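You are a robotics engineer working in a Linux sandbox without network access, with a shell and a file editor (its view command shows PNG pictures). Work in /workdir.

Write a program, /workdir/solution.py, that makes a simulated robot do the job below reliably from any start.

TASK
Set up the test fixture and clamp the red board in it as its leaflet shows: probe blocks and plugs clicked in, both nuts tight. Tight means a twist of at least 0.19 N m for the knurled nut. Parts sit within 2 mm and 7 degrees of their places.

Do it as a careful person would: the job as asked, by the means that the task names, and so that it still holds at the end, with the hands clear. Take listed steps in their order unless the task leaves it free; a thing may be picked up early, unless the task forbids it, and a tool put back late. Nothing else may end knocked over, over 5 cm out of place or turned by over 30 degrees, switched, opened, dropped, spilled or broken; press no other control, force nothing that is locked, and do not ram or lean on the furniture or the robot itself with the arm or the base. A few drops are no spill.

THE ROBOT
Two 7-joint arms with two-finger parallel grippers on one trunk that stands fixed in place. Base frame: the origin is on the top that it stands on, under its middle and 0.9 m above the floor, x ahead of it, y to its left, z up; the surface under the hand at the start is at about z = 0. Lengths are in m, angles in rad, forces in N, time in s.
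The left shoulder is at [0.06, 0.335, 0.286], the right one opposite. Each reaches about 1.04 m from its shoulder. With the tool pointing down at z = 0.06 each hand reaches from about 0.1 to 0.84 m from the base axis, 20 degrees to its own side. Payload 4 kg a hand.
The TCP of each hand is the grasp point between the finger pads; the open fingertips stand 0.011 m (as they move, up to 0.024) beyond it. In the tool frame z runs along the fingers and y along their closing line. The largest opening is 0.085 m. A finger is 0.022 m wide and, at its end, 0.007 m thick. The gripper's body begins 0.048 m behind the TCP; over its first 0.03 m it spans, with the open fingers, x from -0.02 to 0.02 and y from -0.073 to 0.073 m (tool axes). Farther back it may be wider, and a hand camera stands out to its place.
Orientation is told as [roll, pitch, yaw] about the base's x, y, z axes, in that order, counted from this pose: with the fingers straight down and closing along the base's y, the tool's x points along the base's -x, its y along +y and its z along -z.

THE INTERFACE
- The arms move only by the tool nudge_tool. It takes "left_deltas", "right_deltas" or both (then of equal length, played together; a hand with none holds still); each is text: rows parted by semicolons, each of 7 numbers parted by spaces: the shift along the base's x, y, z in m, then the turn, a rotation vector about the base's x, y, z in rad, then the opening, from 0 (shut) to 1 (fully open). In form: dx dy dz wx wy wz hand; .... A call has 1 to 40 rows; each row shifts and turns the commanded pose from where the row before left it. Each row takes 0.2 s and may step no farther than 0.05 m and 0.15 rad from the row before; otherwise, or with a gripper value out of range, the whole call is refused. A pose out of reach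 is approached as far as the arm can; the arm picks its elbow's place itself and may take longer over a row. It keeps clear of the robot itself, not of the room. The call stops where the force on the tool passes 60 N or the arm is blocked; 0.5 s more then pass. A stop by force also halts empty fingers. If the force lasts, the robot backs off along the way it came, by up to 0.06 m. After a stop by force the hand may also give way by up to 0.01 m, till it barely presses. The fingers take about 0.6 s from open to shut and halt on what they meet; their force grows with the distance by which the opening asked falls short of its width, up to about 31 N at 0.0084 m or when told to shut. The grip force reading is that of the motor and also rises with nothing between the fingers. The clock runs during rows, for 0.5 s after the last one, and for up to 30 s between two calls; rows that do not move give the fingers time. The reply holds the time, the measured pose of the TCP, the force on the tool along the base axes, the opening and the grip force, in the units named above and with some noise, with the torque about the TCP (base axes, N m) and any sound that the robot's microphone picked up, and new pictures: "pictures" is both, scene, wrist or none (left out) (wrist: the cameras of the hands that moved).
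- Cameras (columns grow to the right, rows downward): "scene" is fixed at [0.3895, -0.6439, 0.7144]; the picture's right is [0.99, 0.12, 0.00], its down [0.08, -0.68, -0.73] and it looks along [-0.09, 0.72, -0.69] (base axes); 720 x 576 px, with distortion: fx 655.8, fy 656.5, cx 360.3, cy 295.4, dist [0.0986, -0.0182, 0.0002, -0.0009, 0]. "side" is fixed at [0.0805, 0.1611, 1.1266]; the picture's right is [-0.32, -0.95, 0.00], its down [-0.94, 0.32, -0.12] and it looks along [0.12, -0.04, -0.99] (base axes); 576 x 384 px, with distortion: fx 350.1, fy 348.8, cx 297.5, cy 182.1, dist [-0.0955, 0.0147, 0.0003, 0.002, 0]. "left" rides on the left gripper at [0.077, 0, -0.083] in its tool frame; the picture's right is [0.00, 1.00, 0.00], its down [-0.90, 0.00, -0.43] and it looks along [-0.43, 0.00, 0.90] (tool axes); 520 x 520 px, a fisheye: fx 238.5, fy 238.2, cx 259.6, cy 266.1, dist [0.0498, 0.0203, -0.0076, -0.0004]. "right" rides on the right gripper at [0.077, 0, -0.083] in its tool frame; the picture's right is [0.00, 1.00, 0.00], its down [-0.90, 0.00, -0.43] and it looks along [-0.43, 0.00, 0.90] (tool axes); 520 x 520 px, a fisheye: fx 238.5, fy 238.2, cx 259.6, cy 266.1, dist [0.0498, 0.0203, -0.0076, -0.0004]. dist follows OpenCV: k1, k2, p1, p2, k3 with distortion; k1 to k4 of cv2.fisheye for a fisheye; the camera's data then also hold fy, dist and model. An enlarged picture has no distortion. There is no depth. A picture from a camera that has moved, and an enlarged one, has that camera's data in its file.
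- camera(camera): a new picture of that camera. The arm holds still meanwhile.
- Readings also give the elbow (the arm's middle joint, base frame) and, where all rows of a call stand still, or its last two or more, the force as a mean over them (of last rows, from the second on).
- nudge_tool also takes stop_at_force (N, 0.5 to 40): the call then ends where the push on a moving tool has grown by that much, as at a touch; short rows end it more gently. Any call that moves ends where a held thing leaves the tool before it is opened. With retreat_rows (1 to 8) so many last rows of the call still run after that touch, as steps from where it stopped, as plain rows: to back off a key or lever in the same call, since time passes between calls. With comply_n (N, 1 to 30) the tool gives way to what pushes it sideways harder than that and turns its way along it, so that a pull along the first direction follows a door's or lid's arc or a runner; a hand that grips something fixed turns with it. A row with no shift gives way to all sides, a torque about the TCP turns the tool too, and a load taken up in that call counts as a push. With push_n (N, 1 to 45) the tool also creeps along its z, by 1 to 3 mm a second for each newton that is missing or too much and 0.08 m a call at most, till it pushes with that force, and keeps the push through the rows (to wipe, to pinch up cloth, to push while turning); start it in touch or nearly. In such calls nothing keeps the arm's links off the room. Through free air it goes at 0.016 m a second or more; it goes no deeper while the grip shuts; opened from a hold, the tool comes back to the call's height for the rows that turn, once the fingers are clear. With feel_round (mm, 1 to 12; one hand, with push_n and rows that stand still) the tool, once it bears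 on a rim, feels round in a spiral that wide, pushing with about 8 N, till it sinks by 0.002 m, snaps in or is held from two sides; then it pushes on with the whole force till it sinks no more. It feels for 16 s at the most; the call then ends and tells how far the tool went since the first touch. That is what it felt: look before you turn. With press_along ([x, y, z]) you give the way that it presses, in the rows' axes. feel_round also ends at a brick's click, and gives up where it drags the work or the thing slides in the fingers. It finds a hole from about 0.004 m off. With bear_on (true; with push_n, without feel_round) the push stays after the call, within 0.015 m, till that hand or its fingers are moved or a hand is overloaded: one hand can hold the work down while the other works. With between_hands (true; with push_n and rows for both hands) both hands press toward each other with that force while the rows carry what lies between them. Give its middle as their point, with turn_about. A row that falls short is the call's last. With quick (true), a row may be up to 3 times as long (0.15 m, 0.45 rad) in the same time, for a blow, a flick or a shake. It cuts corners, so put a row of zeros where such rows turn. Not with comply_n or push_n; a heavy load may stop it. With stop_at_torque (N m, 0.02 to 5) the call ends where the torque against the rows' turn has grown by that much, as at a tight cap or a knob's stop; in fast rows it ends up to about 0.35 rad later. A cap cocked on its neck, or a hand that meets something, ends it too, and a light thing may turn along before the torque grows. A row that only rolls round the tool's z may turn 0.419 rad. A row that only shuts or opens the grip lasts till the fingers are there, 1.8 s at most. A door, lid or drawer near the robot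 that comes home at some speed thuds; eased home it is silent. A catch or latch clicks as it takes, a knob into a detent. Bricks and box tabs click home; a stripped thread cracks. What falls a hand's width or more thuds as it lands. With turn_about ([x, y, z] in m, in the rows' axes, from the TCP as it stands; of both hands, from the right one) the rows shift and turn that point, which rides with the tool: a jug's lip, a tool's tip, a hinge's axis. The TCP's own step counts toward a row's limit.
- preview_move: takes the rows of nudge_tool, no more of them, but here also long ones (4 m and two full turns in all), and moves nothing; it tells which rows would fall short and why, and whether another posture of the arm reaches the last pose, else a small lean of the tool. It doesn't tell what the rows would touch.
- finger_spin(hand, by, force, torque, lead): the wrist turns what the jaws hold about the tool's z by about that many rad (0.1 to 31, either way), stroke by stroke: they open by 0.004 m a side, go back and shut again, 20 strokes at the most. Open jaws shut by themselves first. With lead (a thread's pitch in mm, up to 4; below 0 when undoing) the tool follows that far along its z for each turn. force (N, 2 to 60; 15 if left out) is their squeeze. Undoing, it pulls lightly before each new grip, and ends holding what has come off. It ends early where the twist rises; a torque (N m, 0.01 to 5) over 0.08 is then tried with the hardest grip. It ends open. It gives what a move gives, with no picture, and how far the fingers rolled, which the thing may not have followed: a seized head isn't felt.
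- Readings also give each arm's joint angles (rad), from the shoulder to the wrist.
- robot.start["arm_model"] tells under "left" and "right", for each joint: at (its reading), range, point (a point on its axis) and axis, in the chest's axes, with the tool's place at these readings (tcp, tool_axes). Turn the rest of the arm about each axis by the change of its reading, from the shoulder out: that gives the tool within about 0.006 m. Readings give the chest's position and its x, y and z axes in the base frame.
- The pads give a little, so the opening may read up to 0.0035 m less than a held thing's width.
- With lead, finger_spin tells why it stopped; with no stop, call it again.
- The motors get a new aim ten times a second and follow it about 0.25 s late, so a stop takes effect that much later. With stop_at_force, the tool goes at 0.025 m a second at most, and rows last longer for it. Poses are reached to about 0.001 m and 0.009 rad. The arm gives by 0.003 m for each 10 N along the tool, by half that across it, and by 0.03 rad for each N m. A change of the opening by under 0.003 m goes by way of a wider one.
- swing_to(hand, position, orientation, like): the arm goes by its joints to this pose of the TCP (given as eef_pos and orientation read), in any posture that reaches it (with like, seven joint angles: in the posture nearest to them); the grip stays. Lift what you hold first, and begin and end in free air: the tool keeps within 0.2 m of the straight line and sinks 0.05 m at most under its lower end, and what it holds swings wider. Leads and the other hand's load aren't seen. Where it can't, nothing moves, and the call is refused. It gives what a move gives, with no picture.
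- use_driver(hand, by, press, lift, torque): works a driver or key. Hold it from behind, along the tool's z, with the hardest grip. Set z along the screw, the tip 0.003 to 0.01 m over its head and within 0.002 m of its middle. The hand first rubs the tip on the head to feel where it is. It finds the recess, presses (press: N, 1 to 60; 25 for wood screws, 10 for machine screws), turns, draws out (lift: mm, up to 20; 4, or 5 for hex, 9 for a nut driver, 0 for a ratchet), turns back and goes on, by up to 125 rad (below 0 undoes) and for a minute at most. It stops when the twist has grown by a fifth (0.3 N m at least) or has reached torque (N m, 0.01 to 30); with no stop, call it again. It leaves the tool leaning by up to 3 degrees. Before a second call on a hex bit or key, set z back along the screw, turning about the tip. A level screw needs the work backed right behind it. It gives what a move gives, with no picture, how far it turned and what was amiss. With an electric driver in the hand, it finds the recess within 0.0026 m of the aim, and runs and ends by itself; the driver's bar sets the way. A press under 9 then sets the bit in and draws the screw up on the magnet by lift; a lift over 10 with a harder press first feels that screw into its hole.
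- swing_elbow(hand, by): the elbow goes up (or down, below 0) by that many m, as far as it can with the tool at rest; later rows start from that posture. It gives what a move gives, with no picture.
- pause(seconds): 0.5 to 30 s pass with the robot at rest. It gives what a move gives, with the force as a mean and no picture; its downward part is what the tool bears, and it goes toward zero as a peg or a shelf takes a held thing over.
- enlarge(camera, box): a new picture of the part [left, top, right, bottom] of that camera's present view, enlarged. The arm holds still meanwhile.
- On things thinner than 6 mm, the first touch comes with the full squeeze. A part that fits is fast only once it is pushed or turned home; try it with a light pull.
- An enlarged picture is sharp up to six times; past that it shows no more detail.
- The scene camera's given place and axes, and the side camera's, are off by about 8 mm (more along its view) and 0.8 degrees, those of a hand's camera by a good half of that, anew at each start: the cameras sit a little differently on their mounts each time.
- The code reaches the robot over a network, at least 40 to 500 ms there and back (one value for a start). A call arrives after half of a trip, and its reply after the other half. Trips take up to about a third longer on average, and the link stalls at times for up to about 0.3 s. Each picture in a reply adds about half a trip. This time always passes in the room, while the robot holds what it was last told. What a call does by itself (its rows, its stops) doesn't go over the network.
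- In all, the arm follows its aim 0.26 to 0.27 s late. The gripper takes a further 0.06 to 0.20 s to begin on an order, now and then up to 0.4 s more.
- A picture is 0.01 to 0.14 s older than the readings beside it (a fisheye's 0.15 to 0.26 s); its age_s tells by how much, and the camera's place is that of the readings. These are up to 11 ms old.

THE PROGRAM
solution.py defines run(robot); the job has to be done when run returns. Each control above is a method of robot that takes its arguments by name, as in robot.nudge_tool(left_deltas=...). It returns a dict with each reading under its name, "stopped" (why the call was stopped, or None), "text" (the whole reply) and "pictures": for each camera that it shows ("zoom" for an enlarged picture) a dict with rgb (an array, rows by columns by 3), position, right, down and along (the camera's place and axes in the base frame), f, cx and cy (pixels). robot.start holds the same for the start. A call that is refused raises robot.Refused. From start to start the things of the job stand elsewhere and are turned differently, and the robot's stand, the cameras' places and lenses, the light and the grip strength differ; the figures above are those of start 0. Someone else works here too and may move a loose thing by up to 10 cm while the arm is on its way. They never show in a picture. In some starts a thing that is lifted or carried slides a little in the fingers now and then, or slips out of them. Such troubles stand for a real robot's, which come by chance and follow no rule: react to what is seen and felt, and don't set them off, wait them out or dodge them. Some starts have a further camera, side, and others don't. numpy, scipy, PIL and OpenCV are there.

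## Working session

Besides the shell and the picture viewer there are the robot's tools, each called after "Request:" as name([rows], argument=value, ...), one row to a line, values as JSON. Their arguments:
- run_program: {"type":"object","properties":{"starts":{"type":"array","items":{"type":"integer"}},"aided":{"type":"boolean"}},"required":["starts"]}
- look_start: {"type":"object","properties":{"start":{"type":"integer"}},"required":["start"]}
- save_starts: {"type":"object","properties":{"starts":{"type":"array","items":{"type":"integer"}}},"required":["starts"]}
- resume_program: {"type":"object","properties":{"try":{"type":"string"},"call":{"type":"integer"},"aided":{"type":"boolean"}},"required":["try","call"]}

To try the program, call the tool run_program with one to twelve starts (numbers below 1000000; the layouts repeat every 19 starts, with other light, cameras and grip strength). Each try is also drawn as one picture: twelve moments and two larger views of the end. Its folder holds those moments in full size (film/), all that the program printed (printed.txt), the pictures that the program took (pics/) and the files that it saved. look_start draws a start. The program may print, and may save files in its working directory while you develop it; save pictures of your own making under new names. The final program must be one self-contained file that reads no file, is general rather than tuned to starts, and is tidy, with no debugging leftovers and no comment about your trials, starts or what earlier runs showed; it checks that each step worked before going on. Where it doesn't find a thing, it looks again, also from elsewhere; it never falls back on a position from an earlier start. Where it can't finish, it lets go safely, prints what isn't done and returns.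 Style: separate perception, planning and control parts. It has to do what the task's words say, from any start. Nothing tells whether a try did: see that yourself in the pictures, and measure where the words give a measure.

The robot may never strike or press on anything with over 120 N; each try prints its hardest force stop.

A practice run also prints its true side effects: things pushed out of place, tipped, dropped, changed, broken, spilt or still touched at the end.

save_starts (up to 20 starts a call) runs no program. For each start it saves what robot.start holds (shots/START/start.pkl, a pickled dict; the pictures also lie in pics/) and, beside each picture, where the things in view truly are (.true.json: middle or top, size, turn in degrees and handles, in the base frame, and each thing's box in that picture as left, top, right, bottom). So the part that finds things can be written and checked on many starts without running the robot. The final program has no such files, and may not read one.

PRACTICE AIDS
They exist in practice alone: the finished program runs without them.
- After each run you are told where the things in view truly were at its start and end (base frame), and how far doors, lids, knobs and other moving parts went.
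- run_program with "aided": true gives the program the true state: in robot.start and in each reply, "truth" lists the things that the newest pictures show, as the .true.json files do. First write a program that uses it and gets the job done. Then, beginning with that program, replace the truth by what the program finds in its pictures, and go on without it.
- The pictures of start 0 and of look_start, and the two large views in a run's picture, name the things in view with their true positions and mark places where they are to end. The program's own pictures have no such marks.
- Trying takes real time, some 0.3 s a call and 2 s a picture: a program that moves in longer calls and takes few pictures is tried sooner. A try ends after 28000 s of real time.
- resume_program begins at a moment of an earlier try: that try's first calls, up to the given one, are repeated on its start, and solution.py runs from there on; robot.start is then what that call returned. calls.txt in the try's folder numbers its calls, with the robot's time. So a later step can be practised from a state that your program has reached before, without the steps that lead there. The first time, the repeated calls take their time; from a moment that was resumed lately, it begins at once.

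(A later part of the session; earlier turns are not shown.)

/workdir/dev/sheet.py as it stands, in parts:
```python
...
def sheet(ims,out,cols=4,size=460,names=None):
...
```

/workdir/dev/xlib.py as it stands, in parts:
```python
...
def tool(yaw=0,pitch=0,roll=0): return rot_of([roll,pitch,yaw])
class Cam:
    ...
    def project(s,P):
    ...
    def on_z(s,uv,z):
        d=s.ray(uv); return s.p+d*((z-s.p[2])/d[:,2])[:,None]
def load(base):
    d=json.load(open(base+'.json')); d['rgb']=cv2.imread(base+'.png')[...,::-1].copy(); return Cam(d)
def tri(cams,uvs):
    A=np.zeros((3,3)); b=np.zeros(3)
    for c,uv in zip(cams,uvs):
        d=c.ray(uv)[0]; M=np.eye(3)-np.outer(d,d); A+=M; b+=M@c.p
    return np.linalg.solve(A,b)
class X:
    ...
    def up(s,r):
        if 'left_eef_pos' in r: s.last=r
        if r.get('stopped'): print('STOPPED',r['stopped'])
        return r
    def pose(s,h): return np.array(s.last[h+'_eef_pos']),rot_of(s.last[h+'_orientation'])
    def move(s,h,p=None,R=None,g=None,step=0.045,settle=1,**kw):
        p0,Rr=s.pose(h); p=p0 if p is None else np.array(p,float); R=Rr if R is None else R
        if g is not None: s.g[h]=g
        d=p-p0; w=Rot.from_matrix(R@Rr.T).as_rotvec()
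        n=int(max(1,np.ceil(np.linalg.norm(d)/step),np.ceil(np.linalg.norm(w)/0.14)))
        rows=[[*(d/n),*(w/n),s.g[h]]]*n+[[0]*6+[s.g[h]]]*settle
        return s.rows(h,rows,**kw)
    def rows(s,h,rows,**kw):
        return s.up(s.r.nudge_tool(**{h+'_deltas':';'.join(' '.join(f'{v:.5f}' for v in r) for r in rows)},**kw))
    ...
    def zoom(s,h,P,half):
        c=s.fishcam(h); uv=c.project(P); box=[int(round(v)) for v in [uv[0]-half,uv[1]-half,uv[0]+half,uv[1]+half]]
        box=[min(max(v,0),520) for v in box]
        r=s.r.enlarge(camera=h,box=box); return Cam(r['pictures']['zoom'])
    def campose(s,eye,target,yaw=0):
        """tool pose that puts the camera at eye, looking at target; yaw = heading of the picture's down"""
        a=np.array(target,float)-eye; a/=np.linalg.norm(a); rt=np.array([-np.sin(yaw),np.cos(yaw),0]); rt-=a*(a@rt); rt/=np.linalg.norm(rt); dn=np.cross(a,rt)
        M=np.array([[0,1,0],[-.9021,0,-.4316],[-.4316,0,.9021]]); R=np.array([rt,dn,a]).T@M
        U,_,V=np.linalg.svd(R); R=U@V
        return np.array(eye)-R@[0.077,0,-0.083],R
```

View /workdir/pics/a.png

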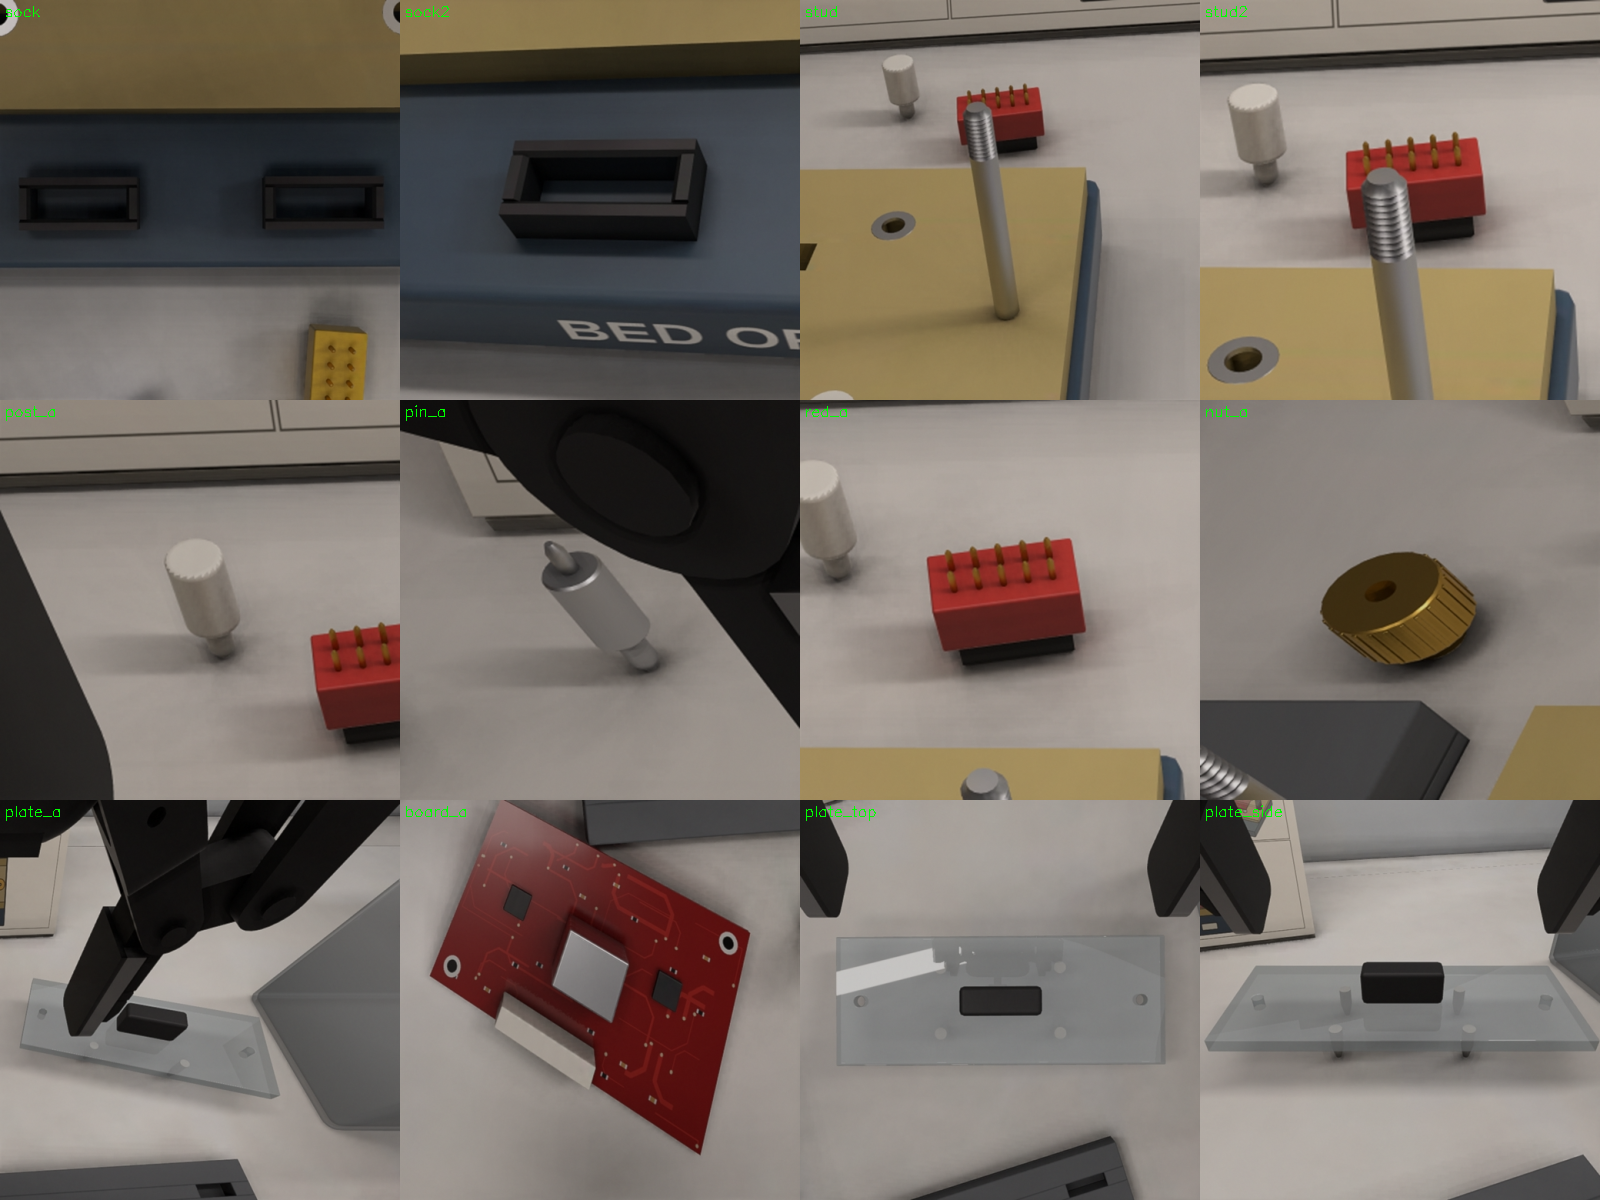

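View /workdir/pics/b.png

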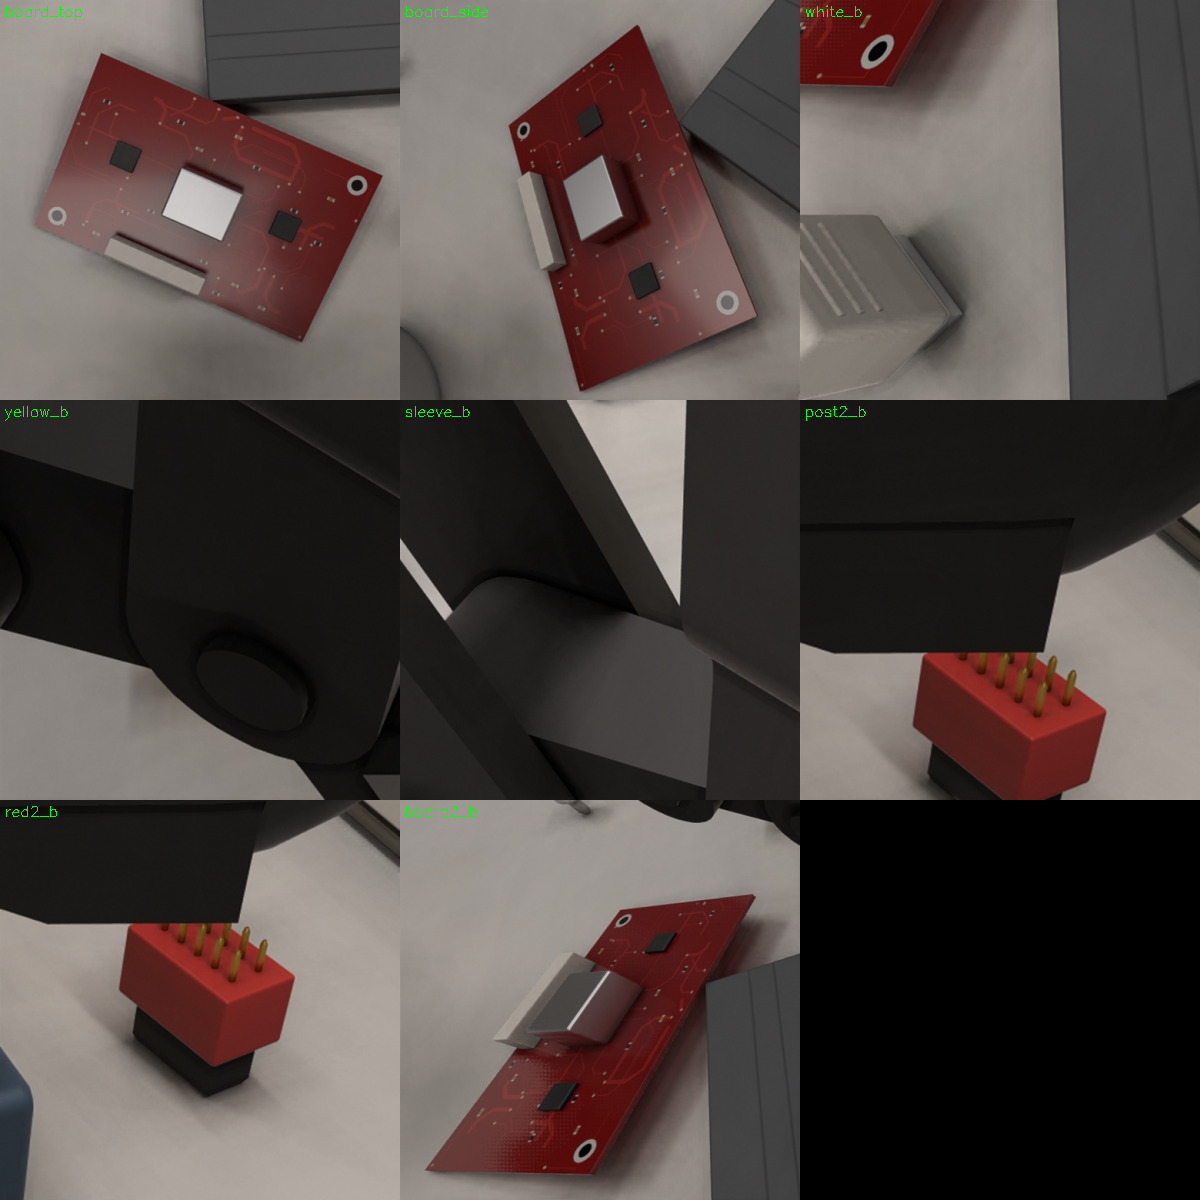

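```bash
cd /workdir; cat > dev/cal0.py <<'E'
import sys; sys.path.insert(0,'/workdir/dev')
from xlib import *; from sheet import sheet
from scipy.optimize import least_squares
import copy
log=pickle.load(open('runs/004_start0/log.pkl','rb'))
ks=[k for k in log if k.startswith('cal')]
Z=0.035
guess=log['cal0'].on_z([[520-1526+1380-0,0]],Z)
P0=np.array([[0.362+0.018+a*0.032,0.13+b*0.056,Z] for a in(-1,1) for b in(-1,1)])
def ortho(c,P,half,res=0.0002):
    n=int(2*half/res); g=(np.arange(n)-(n-1)/2)*res
    X_,Y_=np.meshgrid(g,g); Q=np.stack([P[0]+X_,P[1]+Y_,0*X_+P[2]],-1); uv=c.project(Q).astype(np.float32)
    return cv2.remap(c.rgb,uv[...,0],uv[...,1],cv2.INTER_CUBIC),g
obs=[];ims=[]
for k in ks:
    c=log[k]
    for j,P in enumerate(P0):
        im,g=ortho(c,P,0.016); ims.append(im)
        f=im.astype(float); chroma=(f[...,0]+f[...,1])/2-f[...,2]; ch=chroma/(f.mean(-1)+1)
        bg=np.median(ch); m=(ch<bg*0.5)|(f.mean(-1)<0.5*np.median(f.mean(-1)))
        n,l,st,ce=cv2.connectedComponentsWithStats(m.astype(np.uint8))
        best=None
        for i in range(1,n):
            mm=(l==i).astype(np.uint8); cs,_=cv2.findContours(mm,cv2.RETR_EXTERNAL,cv2.CHAIN_APPROX_NONE)
            if len(cs[0])<30: continue
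            (cx,cy),(a,b),_=cv2.fitEllipse(cs[0])
            if abs(a*.2-12)<2 and abs(b*.2-12)<2: best=(cx,cy,a*.2,b*.2)
        if best:
            Q=P+[np.interp(best[0],range(len(g)),g),np.interp(best[1],range(len(g)),g),0]
            obs.append((k,j,c.project(Q))); 
            if j==0: print(k,j,np.round(best[2:],2),np.round((Q-P)*1000,1))
def fix(c,x):
    d=copy.copy(c); d.p=c.p+c.R@x[:3]; d.R=c.R@Rot.from_rotvec(x[3:6]).as_matrix(); 
    if len(x)>6: d.f=c.f*(1+x[6]); d.fy=d.f
    return d
for nf in (6,7):
    def res(x): return np.concatenate([(fix(log[k],x[12:]).project(x[:12].reshape(4,3)[j])-uv) for k,j,uv in obs])
    s=least_squares(res,np.r_[P0.ravel(),np.zeros(nf)],x_scale=1e-3,loss='soft_l1')
    print(len(obs),'rms',np.sqrt(np.mean(s.fun**2)),np.round(s.x[:12].reshape(4,3)*1000,2),np.round(s.x[12:]*1000,2))
    print(np.round(np.sqrt(np.diag(np.linalg.inv(s.jac.T@s.jac)))*np.sqrt(np.mean(s.fun**2))*1000,2))
    if nf==6: pickle.dump({k:fix(c,s.x[12:]) for k,c in log.items()},open('dev/log4.pkl','wb'))
    print(np.round(s.fun.reshape(-1,2).T,1))
E
python3 dev/cal0.py
```

```text
cal0 0 [12.46 12.49] [-1.4 -2.   0. ]
cal1 0 [12.38 12.43] [-1.2 -1.9  0. ]
cal2 0 [12.45 12.53] [ 0.3 -1.7  0. ]
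cal3 0 [12.42 12.42] [ 1.3 -1.8  0. ]
cal4 0 [12.41 12.45] [ 1.6 -1.2  0. ]
cal5 0 [12.41 12.44] [ 0.5 -1.5  0. ]
cal6 0 [12.35 12.48] [ 1.5 -1.3  0. ]
cal7 0 [12.41 12.49] [-1.1 -2.   0. ]
cal8 0 [12.39 12.48] [-1.9 -1.   0. ]
36 rms 0.4943565579613964 [[347.57  73.29  35.38]
 [348.08 188.69  35.52]
 [413.47  72.99  35.55]
 [414.03 188.37  35.67]] [-0.73 -0.56 -1.75 -6.    8.27  4.62]
[0.54 0.81 0.36 0.58 0.86 0.43 0.92 0.91 0.38 0.89 1.02 0.46 0.89 0.87
 3.78 3.13 3.25 8.86]
[[-0.2 -0.4 -0.  -0.3 -0.3  0.3 -0.2  0.2 -0.1 -0.3  0.1 -0.1  0.3  0.3
   0.1  0.1  0.7  0.3  0.6  0.4 -1.2 -1.3 -1.4 -1.5  0.5  0.4  0.2  0.1
   0.4  0.1  0.3 -0.   0.   0.1 -0.1  0. ]
 [ 0.4  0.2  0.2  0.1  0.1 -0.1  0.5  0.2 -0.3 -0.7 -0.3 -0.8  0.5  0.6
   0.4  0.7 -0.6 -1.  -0.9 -1.   0.1  0.1 -0.   0.2  0.1  0.3  0.3  0.5
   0.3  0.3  0.1 -0.1 -0.3 -0.3 -0.5 -0.2]]
36 rms 0.4916256225373504 [[347.53  73.    35.42]
 [347.96 189.01  35.54]
 [413.75  72.74  35.62]
 [414.28 188.74  35.69]] [-0.72 -0.4  -0.66 -5.45  8.35  3.93 -9.48]
[ 0.55  0.98  0.37  0.63  1.04  0.43  1.07  1.02  0.41  1.01  1.25  0.46
  0.88  0.9   4.22  3.27  3.23  8.94 17.45]
[[-0.2 -0.4 -0.  -0.2 -0.3  0.3 -0.2  0.2 -0.2 -0.3  0.  -0.1  0.3  0.3
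   0.2  0.1  0.7  0.3  0.7  0.4 -1.2 -1.3 -1.4 -1.5  0.5  0.3  0.1  0.2
   0.4  0.2  0.4 -0.1  0.   0.1 -0.1  0. ]
 [ 0.4  0.2  0.2  0.1  0.1 -0.   0.5  0.2 -0.3 -0.7 -0.3 -0.8  0.5  0.6
   0.4  0.7 -0.6 -1.  -0.9 -0.9  0.1  0.1 -0.   0.2  0.1  0.3  0.3  0.5
   0.3  0.3  0.1 -0.1 -0.3 -0.3 -0.5 -0.2]]
```

```bash
cd /workdir; cat > solution.py <<'E'
import sys; sys.path.insert(0,'/workdir/dev')
from xlib import *
def run(robot):
    x=X(robot); h='right'; log={}; out=open('out.txt','w')
    def P(*a): print(*a,file=out,flush=True)
    F=np.array([0.381,0.13,0.035])
    x.move('left',[0.35,0.62,0.35])
    cp,cR=x.pose(h)
    def err(tag):
        q,S=x.pose(h); P(tag,np.round((q-cp)*1000,1),np.round(Rot.from_matrix(S@cR.T).as_rotvec()*1000),'t',x.last['t'])
    def go(p,R,tag=''):
        nonlocal cp,cR
        d=p-cp; w=Rot.from_matrix(R@cR.T).as_rotvec()
        n=int(max(1,np.ceil(np.linalg.norm(d)/0.045),np.ceil(np.linalg.norm(w)/0.14)))
        x.rows(h,[[*(d/n),*(w/n),1.0]]*n); cp,cR=np.array(p),R; err(tag)
    def view(name,target,eye,yaw,half):
        p,R=x.campose(eye,target,yaw); go(p,R,name)
        x.up(robot.pause(seconds=0.6)); err('  paused')
        c=x.zoom(h,target,half); log[name]=c
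        return c
    for i,(yaw,dx,dy,z) in enumerate([(0,0,0,.22),(0,-.12,-.1,.22),(0.6,-0.05,-0.1,.35),(-.8,-.1,0.05,.22),(-1.6,0.0,0.0,.22),(-1.6,0.0,0.08,.3),(-2.4,0.05,0.05,.24),(-3.1,0.0,0,.22),(-3.1,0.08,-0.08,.3),(-3.9,0.0,-0.1,.22),(-4.6,0,-0.1,.22),(-3,0,-0.0,.38),(-1.5,-0.1,-0.0,.3),(0,-.15,0,.2)]):
        view(f'cal{i}',F,F+[dx,dy,z-0.035],yaw,int(26/np.linalg.norm([dx,dy,z-0.035])))
    P(x.last['text'])
    for i in range(4):
        go(cp+[0.0004,0,0],cR,'small')
    for i in range(3):
        go(cp+[0,0,-0.0004],cR,'small z')
    for n,t,half,yaw in [('post',[0.52,0.1,0.012],18,0),('pin',[0.522,0.25,0.016],20,0),('red',[0.499,0.059,0.012],25,0),('nut',[0.491,0.311,0.008],20,0),('sleeve',[0.211,0.211,0.02],28,0.7),('white',[0.205,-0.158,0.016],32,0),('purple',[0.094,-0.25,0.016],32,0)]:
        t=np.array(t); u=np.array([np.cos(yaw),np.sin(yaw),0])
        if n=='purple':
            go(np.array([0.33,-0.16,0.1]),tool(0),n); robot.pause(seconds=0.6); log[n]=x.zoom(h,t,25)
            go(np.array([0.33,-0.2,0.2]),tool(-0.5),n); robot.pause(seconds=0.6); log[n+'_top']=x.zoom(h,t,25)
            continue
        if n=='white':
            go(np.array([0.36,-0.14,0.25]),tool(0),n)
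            go(np.array([0.42,-0.08,0.08]),tool(0),n); robot.pause(seconds=0.6); log[n]=x.zoom(h,t,half)
            go(np.array([0.31,-0.16,0.14]),tool(0),n); robot.pause(seconds=0.6); log[n+'_top']=x.zoom(h,t,half)
            continue
        view(n,t,t-u*0.16+[0,0,0.14],yaw,half)
        view(n+'_top',t,t-u*0.03+[0,0,0.22],yaw,half)
    pickle.dump(log,open('log.pkl','wb'))
E
```

```text
(no output)
```

Request:
run_program(starts=[0])

```text
start 0: the program crashed; ended at 100 s after 84 calls; force stops 0; side effects: none; picture: runs/005_start0/film.png
truly, at the start (base frame, m): test fixture middle [0.362, 0.13, 0.047], turned -90.0 degrees; locating pin middle [0.187, 0.433, 0.016], turned 60.0 degrees; support post middle [0.52, 0.1, 0.012], turned -79.0 degrees; stop sleeve middle [0.211, 0.211, 0.02], turned 11.0 degrees; locating pin middle [0.522, 0.25, 0.016], turned 171.0 degrees; support post middle [0.122, 0.143, 0.012], turned 179.0 degrees; stop sleeve middle [0.577, 0.427, 0.02], turned -85.0 degrees; sensor board middle [0.162, -0.025, 0.013], turned -114.0 degrees; pressure plate middle [0.418, -0.168, 0.026], turned -104.0 degrees; probe block middle [0.499, 0.059, 0.012], turned -79.0 degrees; probe block middle [0.242, 0.089, 0.012], turned -4.0 degrees; probe block middle [0.213, 0.147, 0.012], turned -152.0 degrees; probe block middle [0.078, 0.244, 0.012], turned 33.0 degrees; knurled nut middle [0.491, 0.311, 0.008], turned 101.0 degrees; knurled nut middle [0.401, 0.398, 0.021], turned -65.0 degrees; coding plug middle [0.094, -0.25, 0.016], turned 29.0 degrees
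truly, at the end (base frame, m): test fixture middle [0.362, 0.13, 0.047], turned -90.0 degrees; locating pin middle [0.187, 0.433, 0.016], turned 60.0 degrees; support post middle [0.52, 0.1, 0.012], turned -79.0 degrees; stop sleeve middle [0.211, 0.211, 0.02], turned 11.0 degrees; locating pin middle [0.522, 0.25, 0.016], turned 171.0 degrees; support post middle [0.122, 0.143, 0.012], turned 179.0 degrees; stop sleeve middle [0.577, 0.427, 0.02], turned -85.0 degrees; sensor board middle [0.162, -0.025, 0.013], turned -114.0 degrees; pressure plate middle [0.418, -0.168, 0.026], turned -104.0 degrees; probe block middle [0.499, 0.059, 0.012], turned -79.0 degrees; probe block middle [0.242, 0.089, 0.012], turned -4.0 degrees; probe block middle [0.213, 0.147, 0.012], turned -152.0 degrees; probe block middle [0.078, 0.244, 0.012], turned 33.0 degrees; knurled nut middle [0.491, 0.311, 0.008], turned 101.0 degrees; knurled nut middle [0.401, 0.398, 0.021], turned -65.0 degrees; coding plug middle [0.094, -0.25, 0.016], turned 29.0 degrees
Traceback (most recent call last):
  File "solution.py", line 36, in run
    go(np.array([0.42,-0.08,0.08]),tool(0),n); robot.pause(seconds=0.6); log[n]=x.zoom(h,t,half)
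                                                                                ~~~~~~^^^^^^^^^^
  File "/workdir/dev/xlib.py", line 66, in zoom
    r=s.r.enlarge(camera=h,box=box); return Cam(r['pictures']['zoom'])
Refused: the box must be [left, top, right, bottom]
```

```bash
cd /workdir; cat runs/005_start0/out.txt | grep -v "^left\|chest"
```

```text
cal0 [-0.8 -1.3  0.8] [-3. -1. -2.] t 3.6
  paused [-0.8 -2.3  0.4] [-2. -3. -5.] t 4.7
cal1 [-1.3 -0.   1.1] [ 3. -5. -3.] t 6.7
  paused [-1.   0.5  0.7] [ 2. -2. -3.] t 7.8
cal2 [-0.7  1.   1. ] [ 1. -4. -6.] t 9.6
  paused [-0.7  1.   0.6] [-1. -3. -6.] t 10.7
cal3 [ 0.4  1.7 -0.5] [ 4.  3. -1.] t 13.6
  paused [ 0.1  1.8 -0. ] [ 2. -1.  3.] t 14.8
cal4 [1.  2.  0.1] [-1.  0.  2.] t 17.0
  paused [1.2 2.5 0.4] [-1.  0.  3.] t 18.2
cal5 [ 0.7  0.8 -0.9] [-2. -3.  2.] t 19.5
  paused [ 0.9  1.  -0.3] [ 1. -3.  4.] t 20.7
cal6 [-0.2  1.3 -1.4] [ 2.  3. -4.] t 22.6
  paused [-0.2  1.3 -0.6] [ 2.  3. -2.] t 23.7
cal7 [ 0.5  0.4 -0.9] [-2.  3.  5.] t 25.6
  paused [ 0.5  0.3 -0.9] [-2.  3.  3.] t 26.8
cal8 [ 0.5 -0.7 -1.4] [-1.  0.  2.] t 28.8
  paused [ 0.5 -0.7 -1.4] [-1.  0.  2.] t 30.0
cal9 [-0.1  1.7 -0.3] [3. 0. 4.] t 32.6
  paused [-0.2  1.7 -0.5] [3. 0. 4.] t 33.8
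cal10 [0.1 0.3 0.2] [-0.  3.  1.] t 35.4
  paused [0.2 0.1 0.3] [2. 3. 3.] t 36.6
cal11 [-0.6  1.  -1.5] [-1. -3.  0.] t 39.8
  paused [-0.1  1.3 -1. ] [-1. -1.  3.] t 40.9
cal12 [-0.6  0.9 -1.4] [ 1. -5.  3.] t 43.9
  paused [-0.6  1.  -1.4] [ 0. -3.  2.] t 45.0
cal13 [-0.9  1.4 -0.7] [-0.  1.  2.] t 47.9
  paused [-1.   1.3 -0.7] [ 0. -1.  0.] t 49.1
t: 49.1
right_eef_pos: [0.3276, 0.1313, 0.1419]
right_orientation: [0.0, -0.293, 0.0]
right_contact_force: [0.6, 0.1, -0.9]
right_mean force: [-0.03, 0.02, -0.01]
right_torque: [0.01, -0.04, 0.0]
right_grip_width: 0.0854
right_gripper_force: 0.0
right_joint angles: [1.044, 0.637, -0.246, 1.595, 0.55, 0.901, 1.564]
right_elbow: [0.1893, -0.1169, 0.6241]
small [-1.4  1.3 -0.7] [ 0. -1.  0.] t 49.9
small [-0.7  1.3 -0.7] [ 0. -1.  0.] t 50.7
small [-0.2  2.3 -0.6] [ 0. -1.  0.] t 51.5
small [-0.7  2.2 -0.7] [ 0. -1.  0.] t 52.2
small z [-0.8  1.7 -1. ] [ 0. -1.  0.] t 53.0
small z [-0.8  2.  -0.4] [ 0. -1.  0.] t 53.8
small z [-0.8  1.9 -0.1] [ 0. -1.  0.] t 54.6
post [-4.1  2.4 -0.6] [2. 3. 3.] t 56.7
  paused [-4.   2.2 -0.8] [2. 5. 3.] t 57.9
post_top [-0.5  3.  -1.2] [-0.  2.  3.] t 60.8
  paused [-0.5  3.1 -0.8] [-0.  0.  3.] t 62.0
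pin [ 1.2  1.7 -0.9] [2. 1. 6.] t 64.7
  paused [ 1.   1.8 -1.1] [2. 1. 6.] t 65.9
pin_top [-39.8   2.2 -13.3] [   3. -355.   -0.] t 68.7
  paused [-39.4   2.1 -12.5] [   5. -356.   -1.] t 69.8
red [-39.9   2.9 -14. ] [   3. -360.    4.] t 73.2
  paused [-39.7   3.2 -14.3] [   1. -360.    3.] t 74.4
red_top [-39.4   2.6 -13.2] [   6. -356.    4.] t 76.3
  paused [-39.    2.5 -12.9] [   6. -358.    2.] t 77.5
nut [-36.2   2.8 -13.1] [  -4. -353.   -3.] t 79.3
  paused [-37.4   4.  -12.3] [  -1. -355.    1.] t 80.5
nut_top [-52.1   0.2 -16.6] [  12. -491.    1.] t 82.8
  paused [-52.2   0.2 -16.4] [  12. -491.    1.] t 84.0
sleeve [ -6.6  18.3 -16.9] [ 271. -289.  -92.] t 88.3
  paused [ -6.1  18.7 -16.9] [ 271. -288.  -92.] t 89.5
sleeve_top [ -7.2  17.6 -16.1] [ 221. -334.  -78.] t 92.0
  paused [ -7.4  17.4 -16.4] [ 221. -337.  -77.] t 93.1
white [ -5.7  20.  -16.6] [ -20. -398.  -92.] t 96.4
white [ -6.5  19.6 -14. ] [ -20. -398.  -92.] t 98.7
```

```bash
cd /workdir; cat > dev/t1.py <<'E'
import sys,glob,os; sys.path.insert(0,'/workdir/dev')
from xlib import *; from sheet import sheet
fs=sorted(glob.glob('runs/005_start0/pics/*zoom.png'))
names=[f'cal{i}' for i in range(14)]+[n+s for n in ('post','pin','red','nut','sleeve') for s in ('','_top')]
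log={n:load(f[:-4]) for n,f in zip(names,fs)}
pickle.dump(log,open('dev/raw5.pkl','wb'))
ks=names[14:]
sheet([log[k].rgb[::-1,::-1] for k in ks],'pics/a.png',5,330,ks)
E
python3 dev/t1.py; sed -e "s#runs/004_start0/log.pkl#dev/raw5.pkl#; s#log4#log5#" dev/cal0.py > dev/cal1.py; python3 dev/cal1.py | tail -n +15
```

```text
56 rms 0.28951932036184325 [[348.16  75.04  35.76]
 [348.57 186.91  35.69]
 [412.07  74.79  35.85]
 [412.48 186.63  35.83]] [ 0.14  0.55  6.28 -2.91  4.86  3.05]
[0.16 0.13 0.12 0.16 0.13 0.12 0.16 0.12 0.13 0.16 0.13 0.13 0.09 0.09
 0.35 0.35 0.39 2.65]
[[-0.  -0.1  0.  -0.3 -0.3 -0.2 -0.2 -0.2  0.7  0.7  0.7  0.7  0.3  0.
   0.2  0.1 -0.3 -0.3 -0.3 -0.2  0.2  0.2  0.1  0.   0.1  0.   0.  -0.
   0.1  0.   0.2  0.  -0.2 -0.2 -0.1 -0.3 -0.2 -0.1 -0.1  0.   0.6  0.6
   0.5  0.5 -0.3 -0.5 -0.3 -0.5 -0.3 -0.4 -0.2 -0.2  0.2 -0.   0.2  0. ]
 [ 0.4  0.4  0.2  0.3  0.2  0.1  0.2  0.2 -0.4 -0.3 -0.4 -0.3  0.3  0.3
   0.3  0.3 -0.3 -0.3 -0.2 -0.3  0.3  0.6  0.4  0.6 -0.3 -0.4 -0.2 -0.4
  -0.  -0.1 -0.1 -0.1 -0.1 -0.2 -0.2 -0.2 -0.4 -0.2 -0.4 -0.3 -0.1  0.2
  -0.1  0.1  0.1  0.  -0.  -0.   0.2  0.3  0.3  0.3  0.1 -0.1  0.  -0.2]]
56 rms 0.28936978700424665 [[348.11  74.95  35.78]
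 [348.51 187.    35.71]
 [412.11  74.7   35.87]
 [412.53 186.72  35.84]] [ 0.14  0.55  6.26 -2.91  4.87  3.03 -1.61]
[0.23 0.32 0.13 0.24 0.31 0.13 0.22 0.32 0.14 0.22 0.32 0.13 0.1  0.09
 0.35 0.35 0.39 2.65 5.21]
[[-0.  -0.2 -0.  -0.3 -0.3 -0.2 -0.2 -0.2  0.7  0.7  0.7  0.7  0.3  0.
   0.3  0.1 -0.3 -0.3 -0.3 -0.2  0.2  0.2  0.1  0.   0.   0.   0.  -0.1
   0.1  0.   0.2  0.  -0.2 -0.2 -0.1 -0.3 -0.1 -0.1 -0.1  0.   0.6  0.6
   0.4  0.5 -0.3 -0.5 -0.3 -0.5 -0.3 -0.4 -0.2 -0.2  0.2 -0.   0.2 -0. ]
 [ 0.4  0.4  0.2  0.3  0.2  0.2  0.2  0.2 -0.4 -0.3 -0.4 -0.3  0.3  0.3
   0.2  0.3 -0.3 -0.3 -0.2 -0.3  0.3  0.6  0.3  0.6 -0.3 -0.4 -0.2 -0.4
  -0.  -0.1 -0.1 -0.1 -0.1 -0.2 -0.2 -0.2 -0.3 -0.2 -0.4 -0.3 -0.1  0.2
  -0.1  0.1  0.1  0.  -0.  -0.   0.2  0.2  0.3  0.3  0.1 -0.1  0.  -0.2]]
```

View /workdir/pics/a.png

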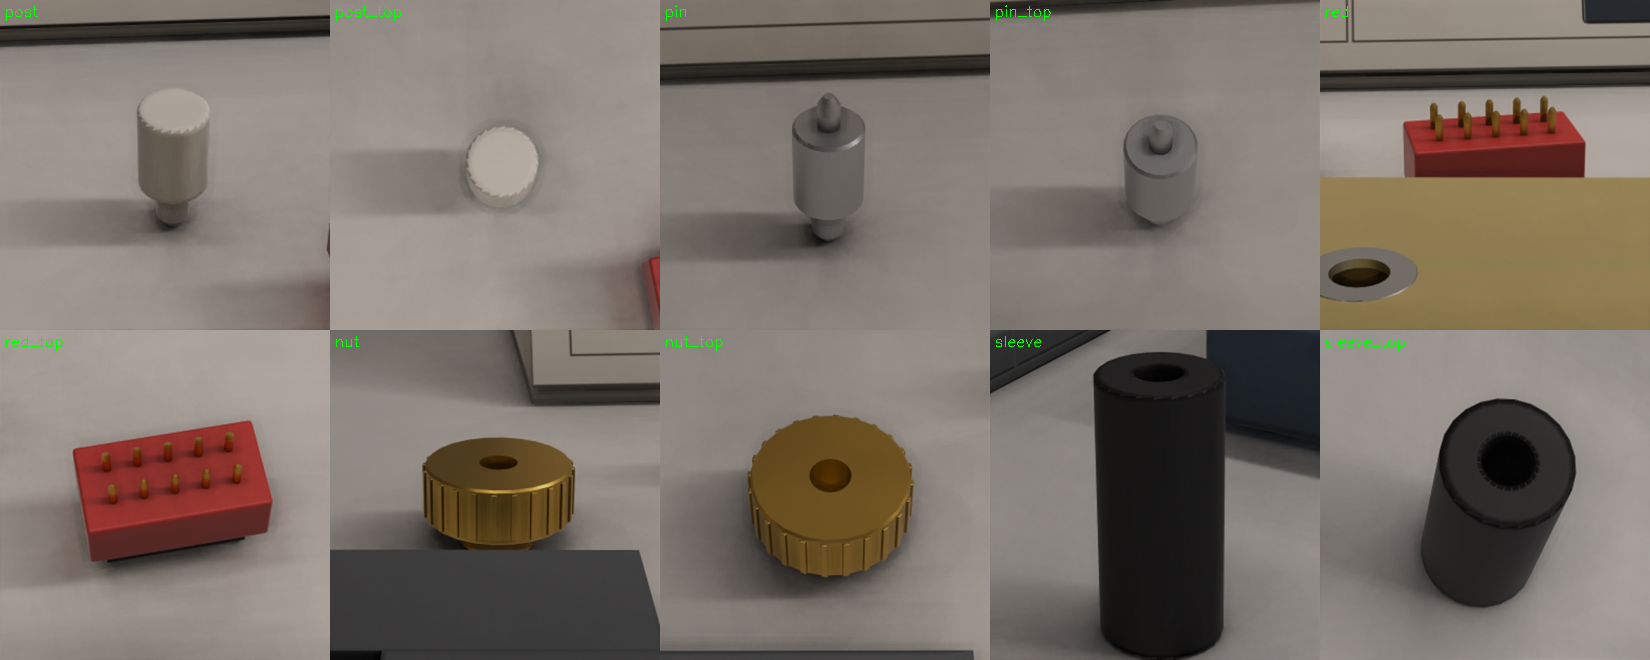

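```bash
cd /workdir; cat >> dev/xlib.py <<'E'
def warp(c,o,ex,ey,xr,yr,res,grid=None):
    xs=np.arange(xr[0],xr[1],res); ys=np.arange(yr[1],yr[0],-res)
    Q=np.array(o)+xs[None,:,None]*np.array(ex)*1e-3+ys[:,None,None]*np.array(ey)*1e-3
    uv=c.project(Q).astype(np.float32); im=cv2.remap(c.rgb,uv[...,0],uv[...,1],cv2.INTER_CUBIC)
    im=np.clip((im/255.)**0.7*270,0,255).astype(np.uint8)
    if grid:
        ov=im.copy()
        for v in np.arange(np.ceil(xr[0]/grid)*grid,xr[1],grid):
            u=int(round((v-xr[0])/res)); cv2.line(ov,(u,0),(u,im.shape[0]),(0,255,255),1); cv2.putText(im,f'{v:g}',(u+1,10),0,0.35,(0,255,0),1)
        for v in np.arange(np.ceil(yr[0]/grid)*grid,yr[1],grid):
            u=int(round((yr[1]-v)/res)); cv2.line(ov,(0,u),(im.shape[1],u),(0,255,255),1); cv2.putText(im,f'{v:g}',(1,u-1),0,0.35,(0,255,0),1)
        im=(im*0.75+ov*0.25).astype(np.uint8)
    return im
E
cat > dev/t1.py <<'E'
import sys,glob,os; sys.path.insert(0,'/workdir/dev')
from xlib import *; from sheet import sheet
log=pickle.load(open('dev/log5.pkl','rb'))
a=-0.0038; ex=np.array([np.sin(a),-np.cos(a),0]); ey=np.array([np.cos(a),np.sin(a),0]); o=np.array([0.38032,0.13085,0])-0.018*ey
ims=[warp(log['cal11'],o+[0,0,0.0355],ex,ey,(-120,120),(-95,95),0.2,10)]
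cv2.imwrite('pics/a.png',ims[0][...,::-1])
# side profiles
out=[]
for n,r in (('post',10),('pin',10),('nut',16),('sleeve',12)):
    cs=[log[n],log[n+'_top']]
    top={'post':[(173,111),(502-330,161)],'pin':[(828-660,126),(1161-990,146)],'nut':[(498-330,463-330),(830-660,475-330)],'sleeve':[(1159-990,372-330),(1508-1320,460-330)]}[n]
    uv=[519-np.array(t)*520/330 for t in top]; P=tri(cs,uv); print(n,np.round(P*1000,1))
    d=P-cs[0].p; el=np.arctan2(-d[2],np.hypot(d[0],d[1])); print(np.degrees(el)); d[2]=0; d/=np.linalg.norm(d)
    out.append(warp(cs[0],[P[0],P[1],0],[d[1],-d[0],0],[0,0,1],(-16,16),(-8,48),0.08,2))
cv2.imwrite('pics/b.png',np.hstack(out)[...,::-1])
E
python3 dev/t1.py
```

```text
post [520.2 100.9  24.4]
37.81789785054448
pin [521.9 251.1  24.8]
39.35680037221411
nut [491.3 311.9  14.8]
21.698943603701547
sleeve [211.1 211.8  39.1]
20.384857330212988
```

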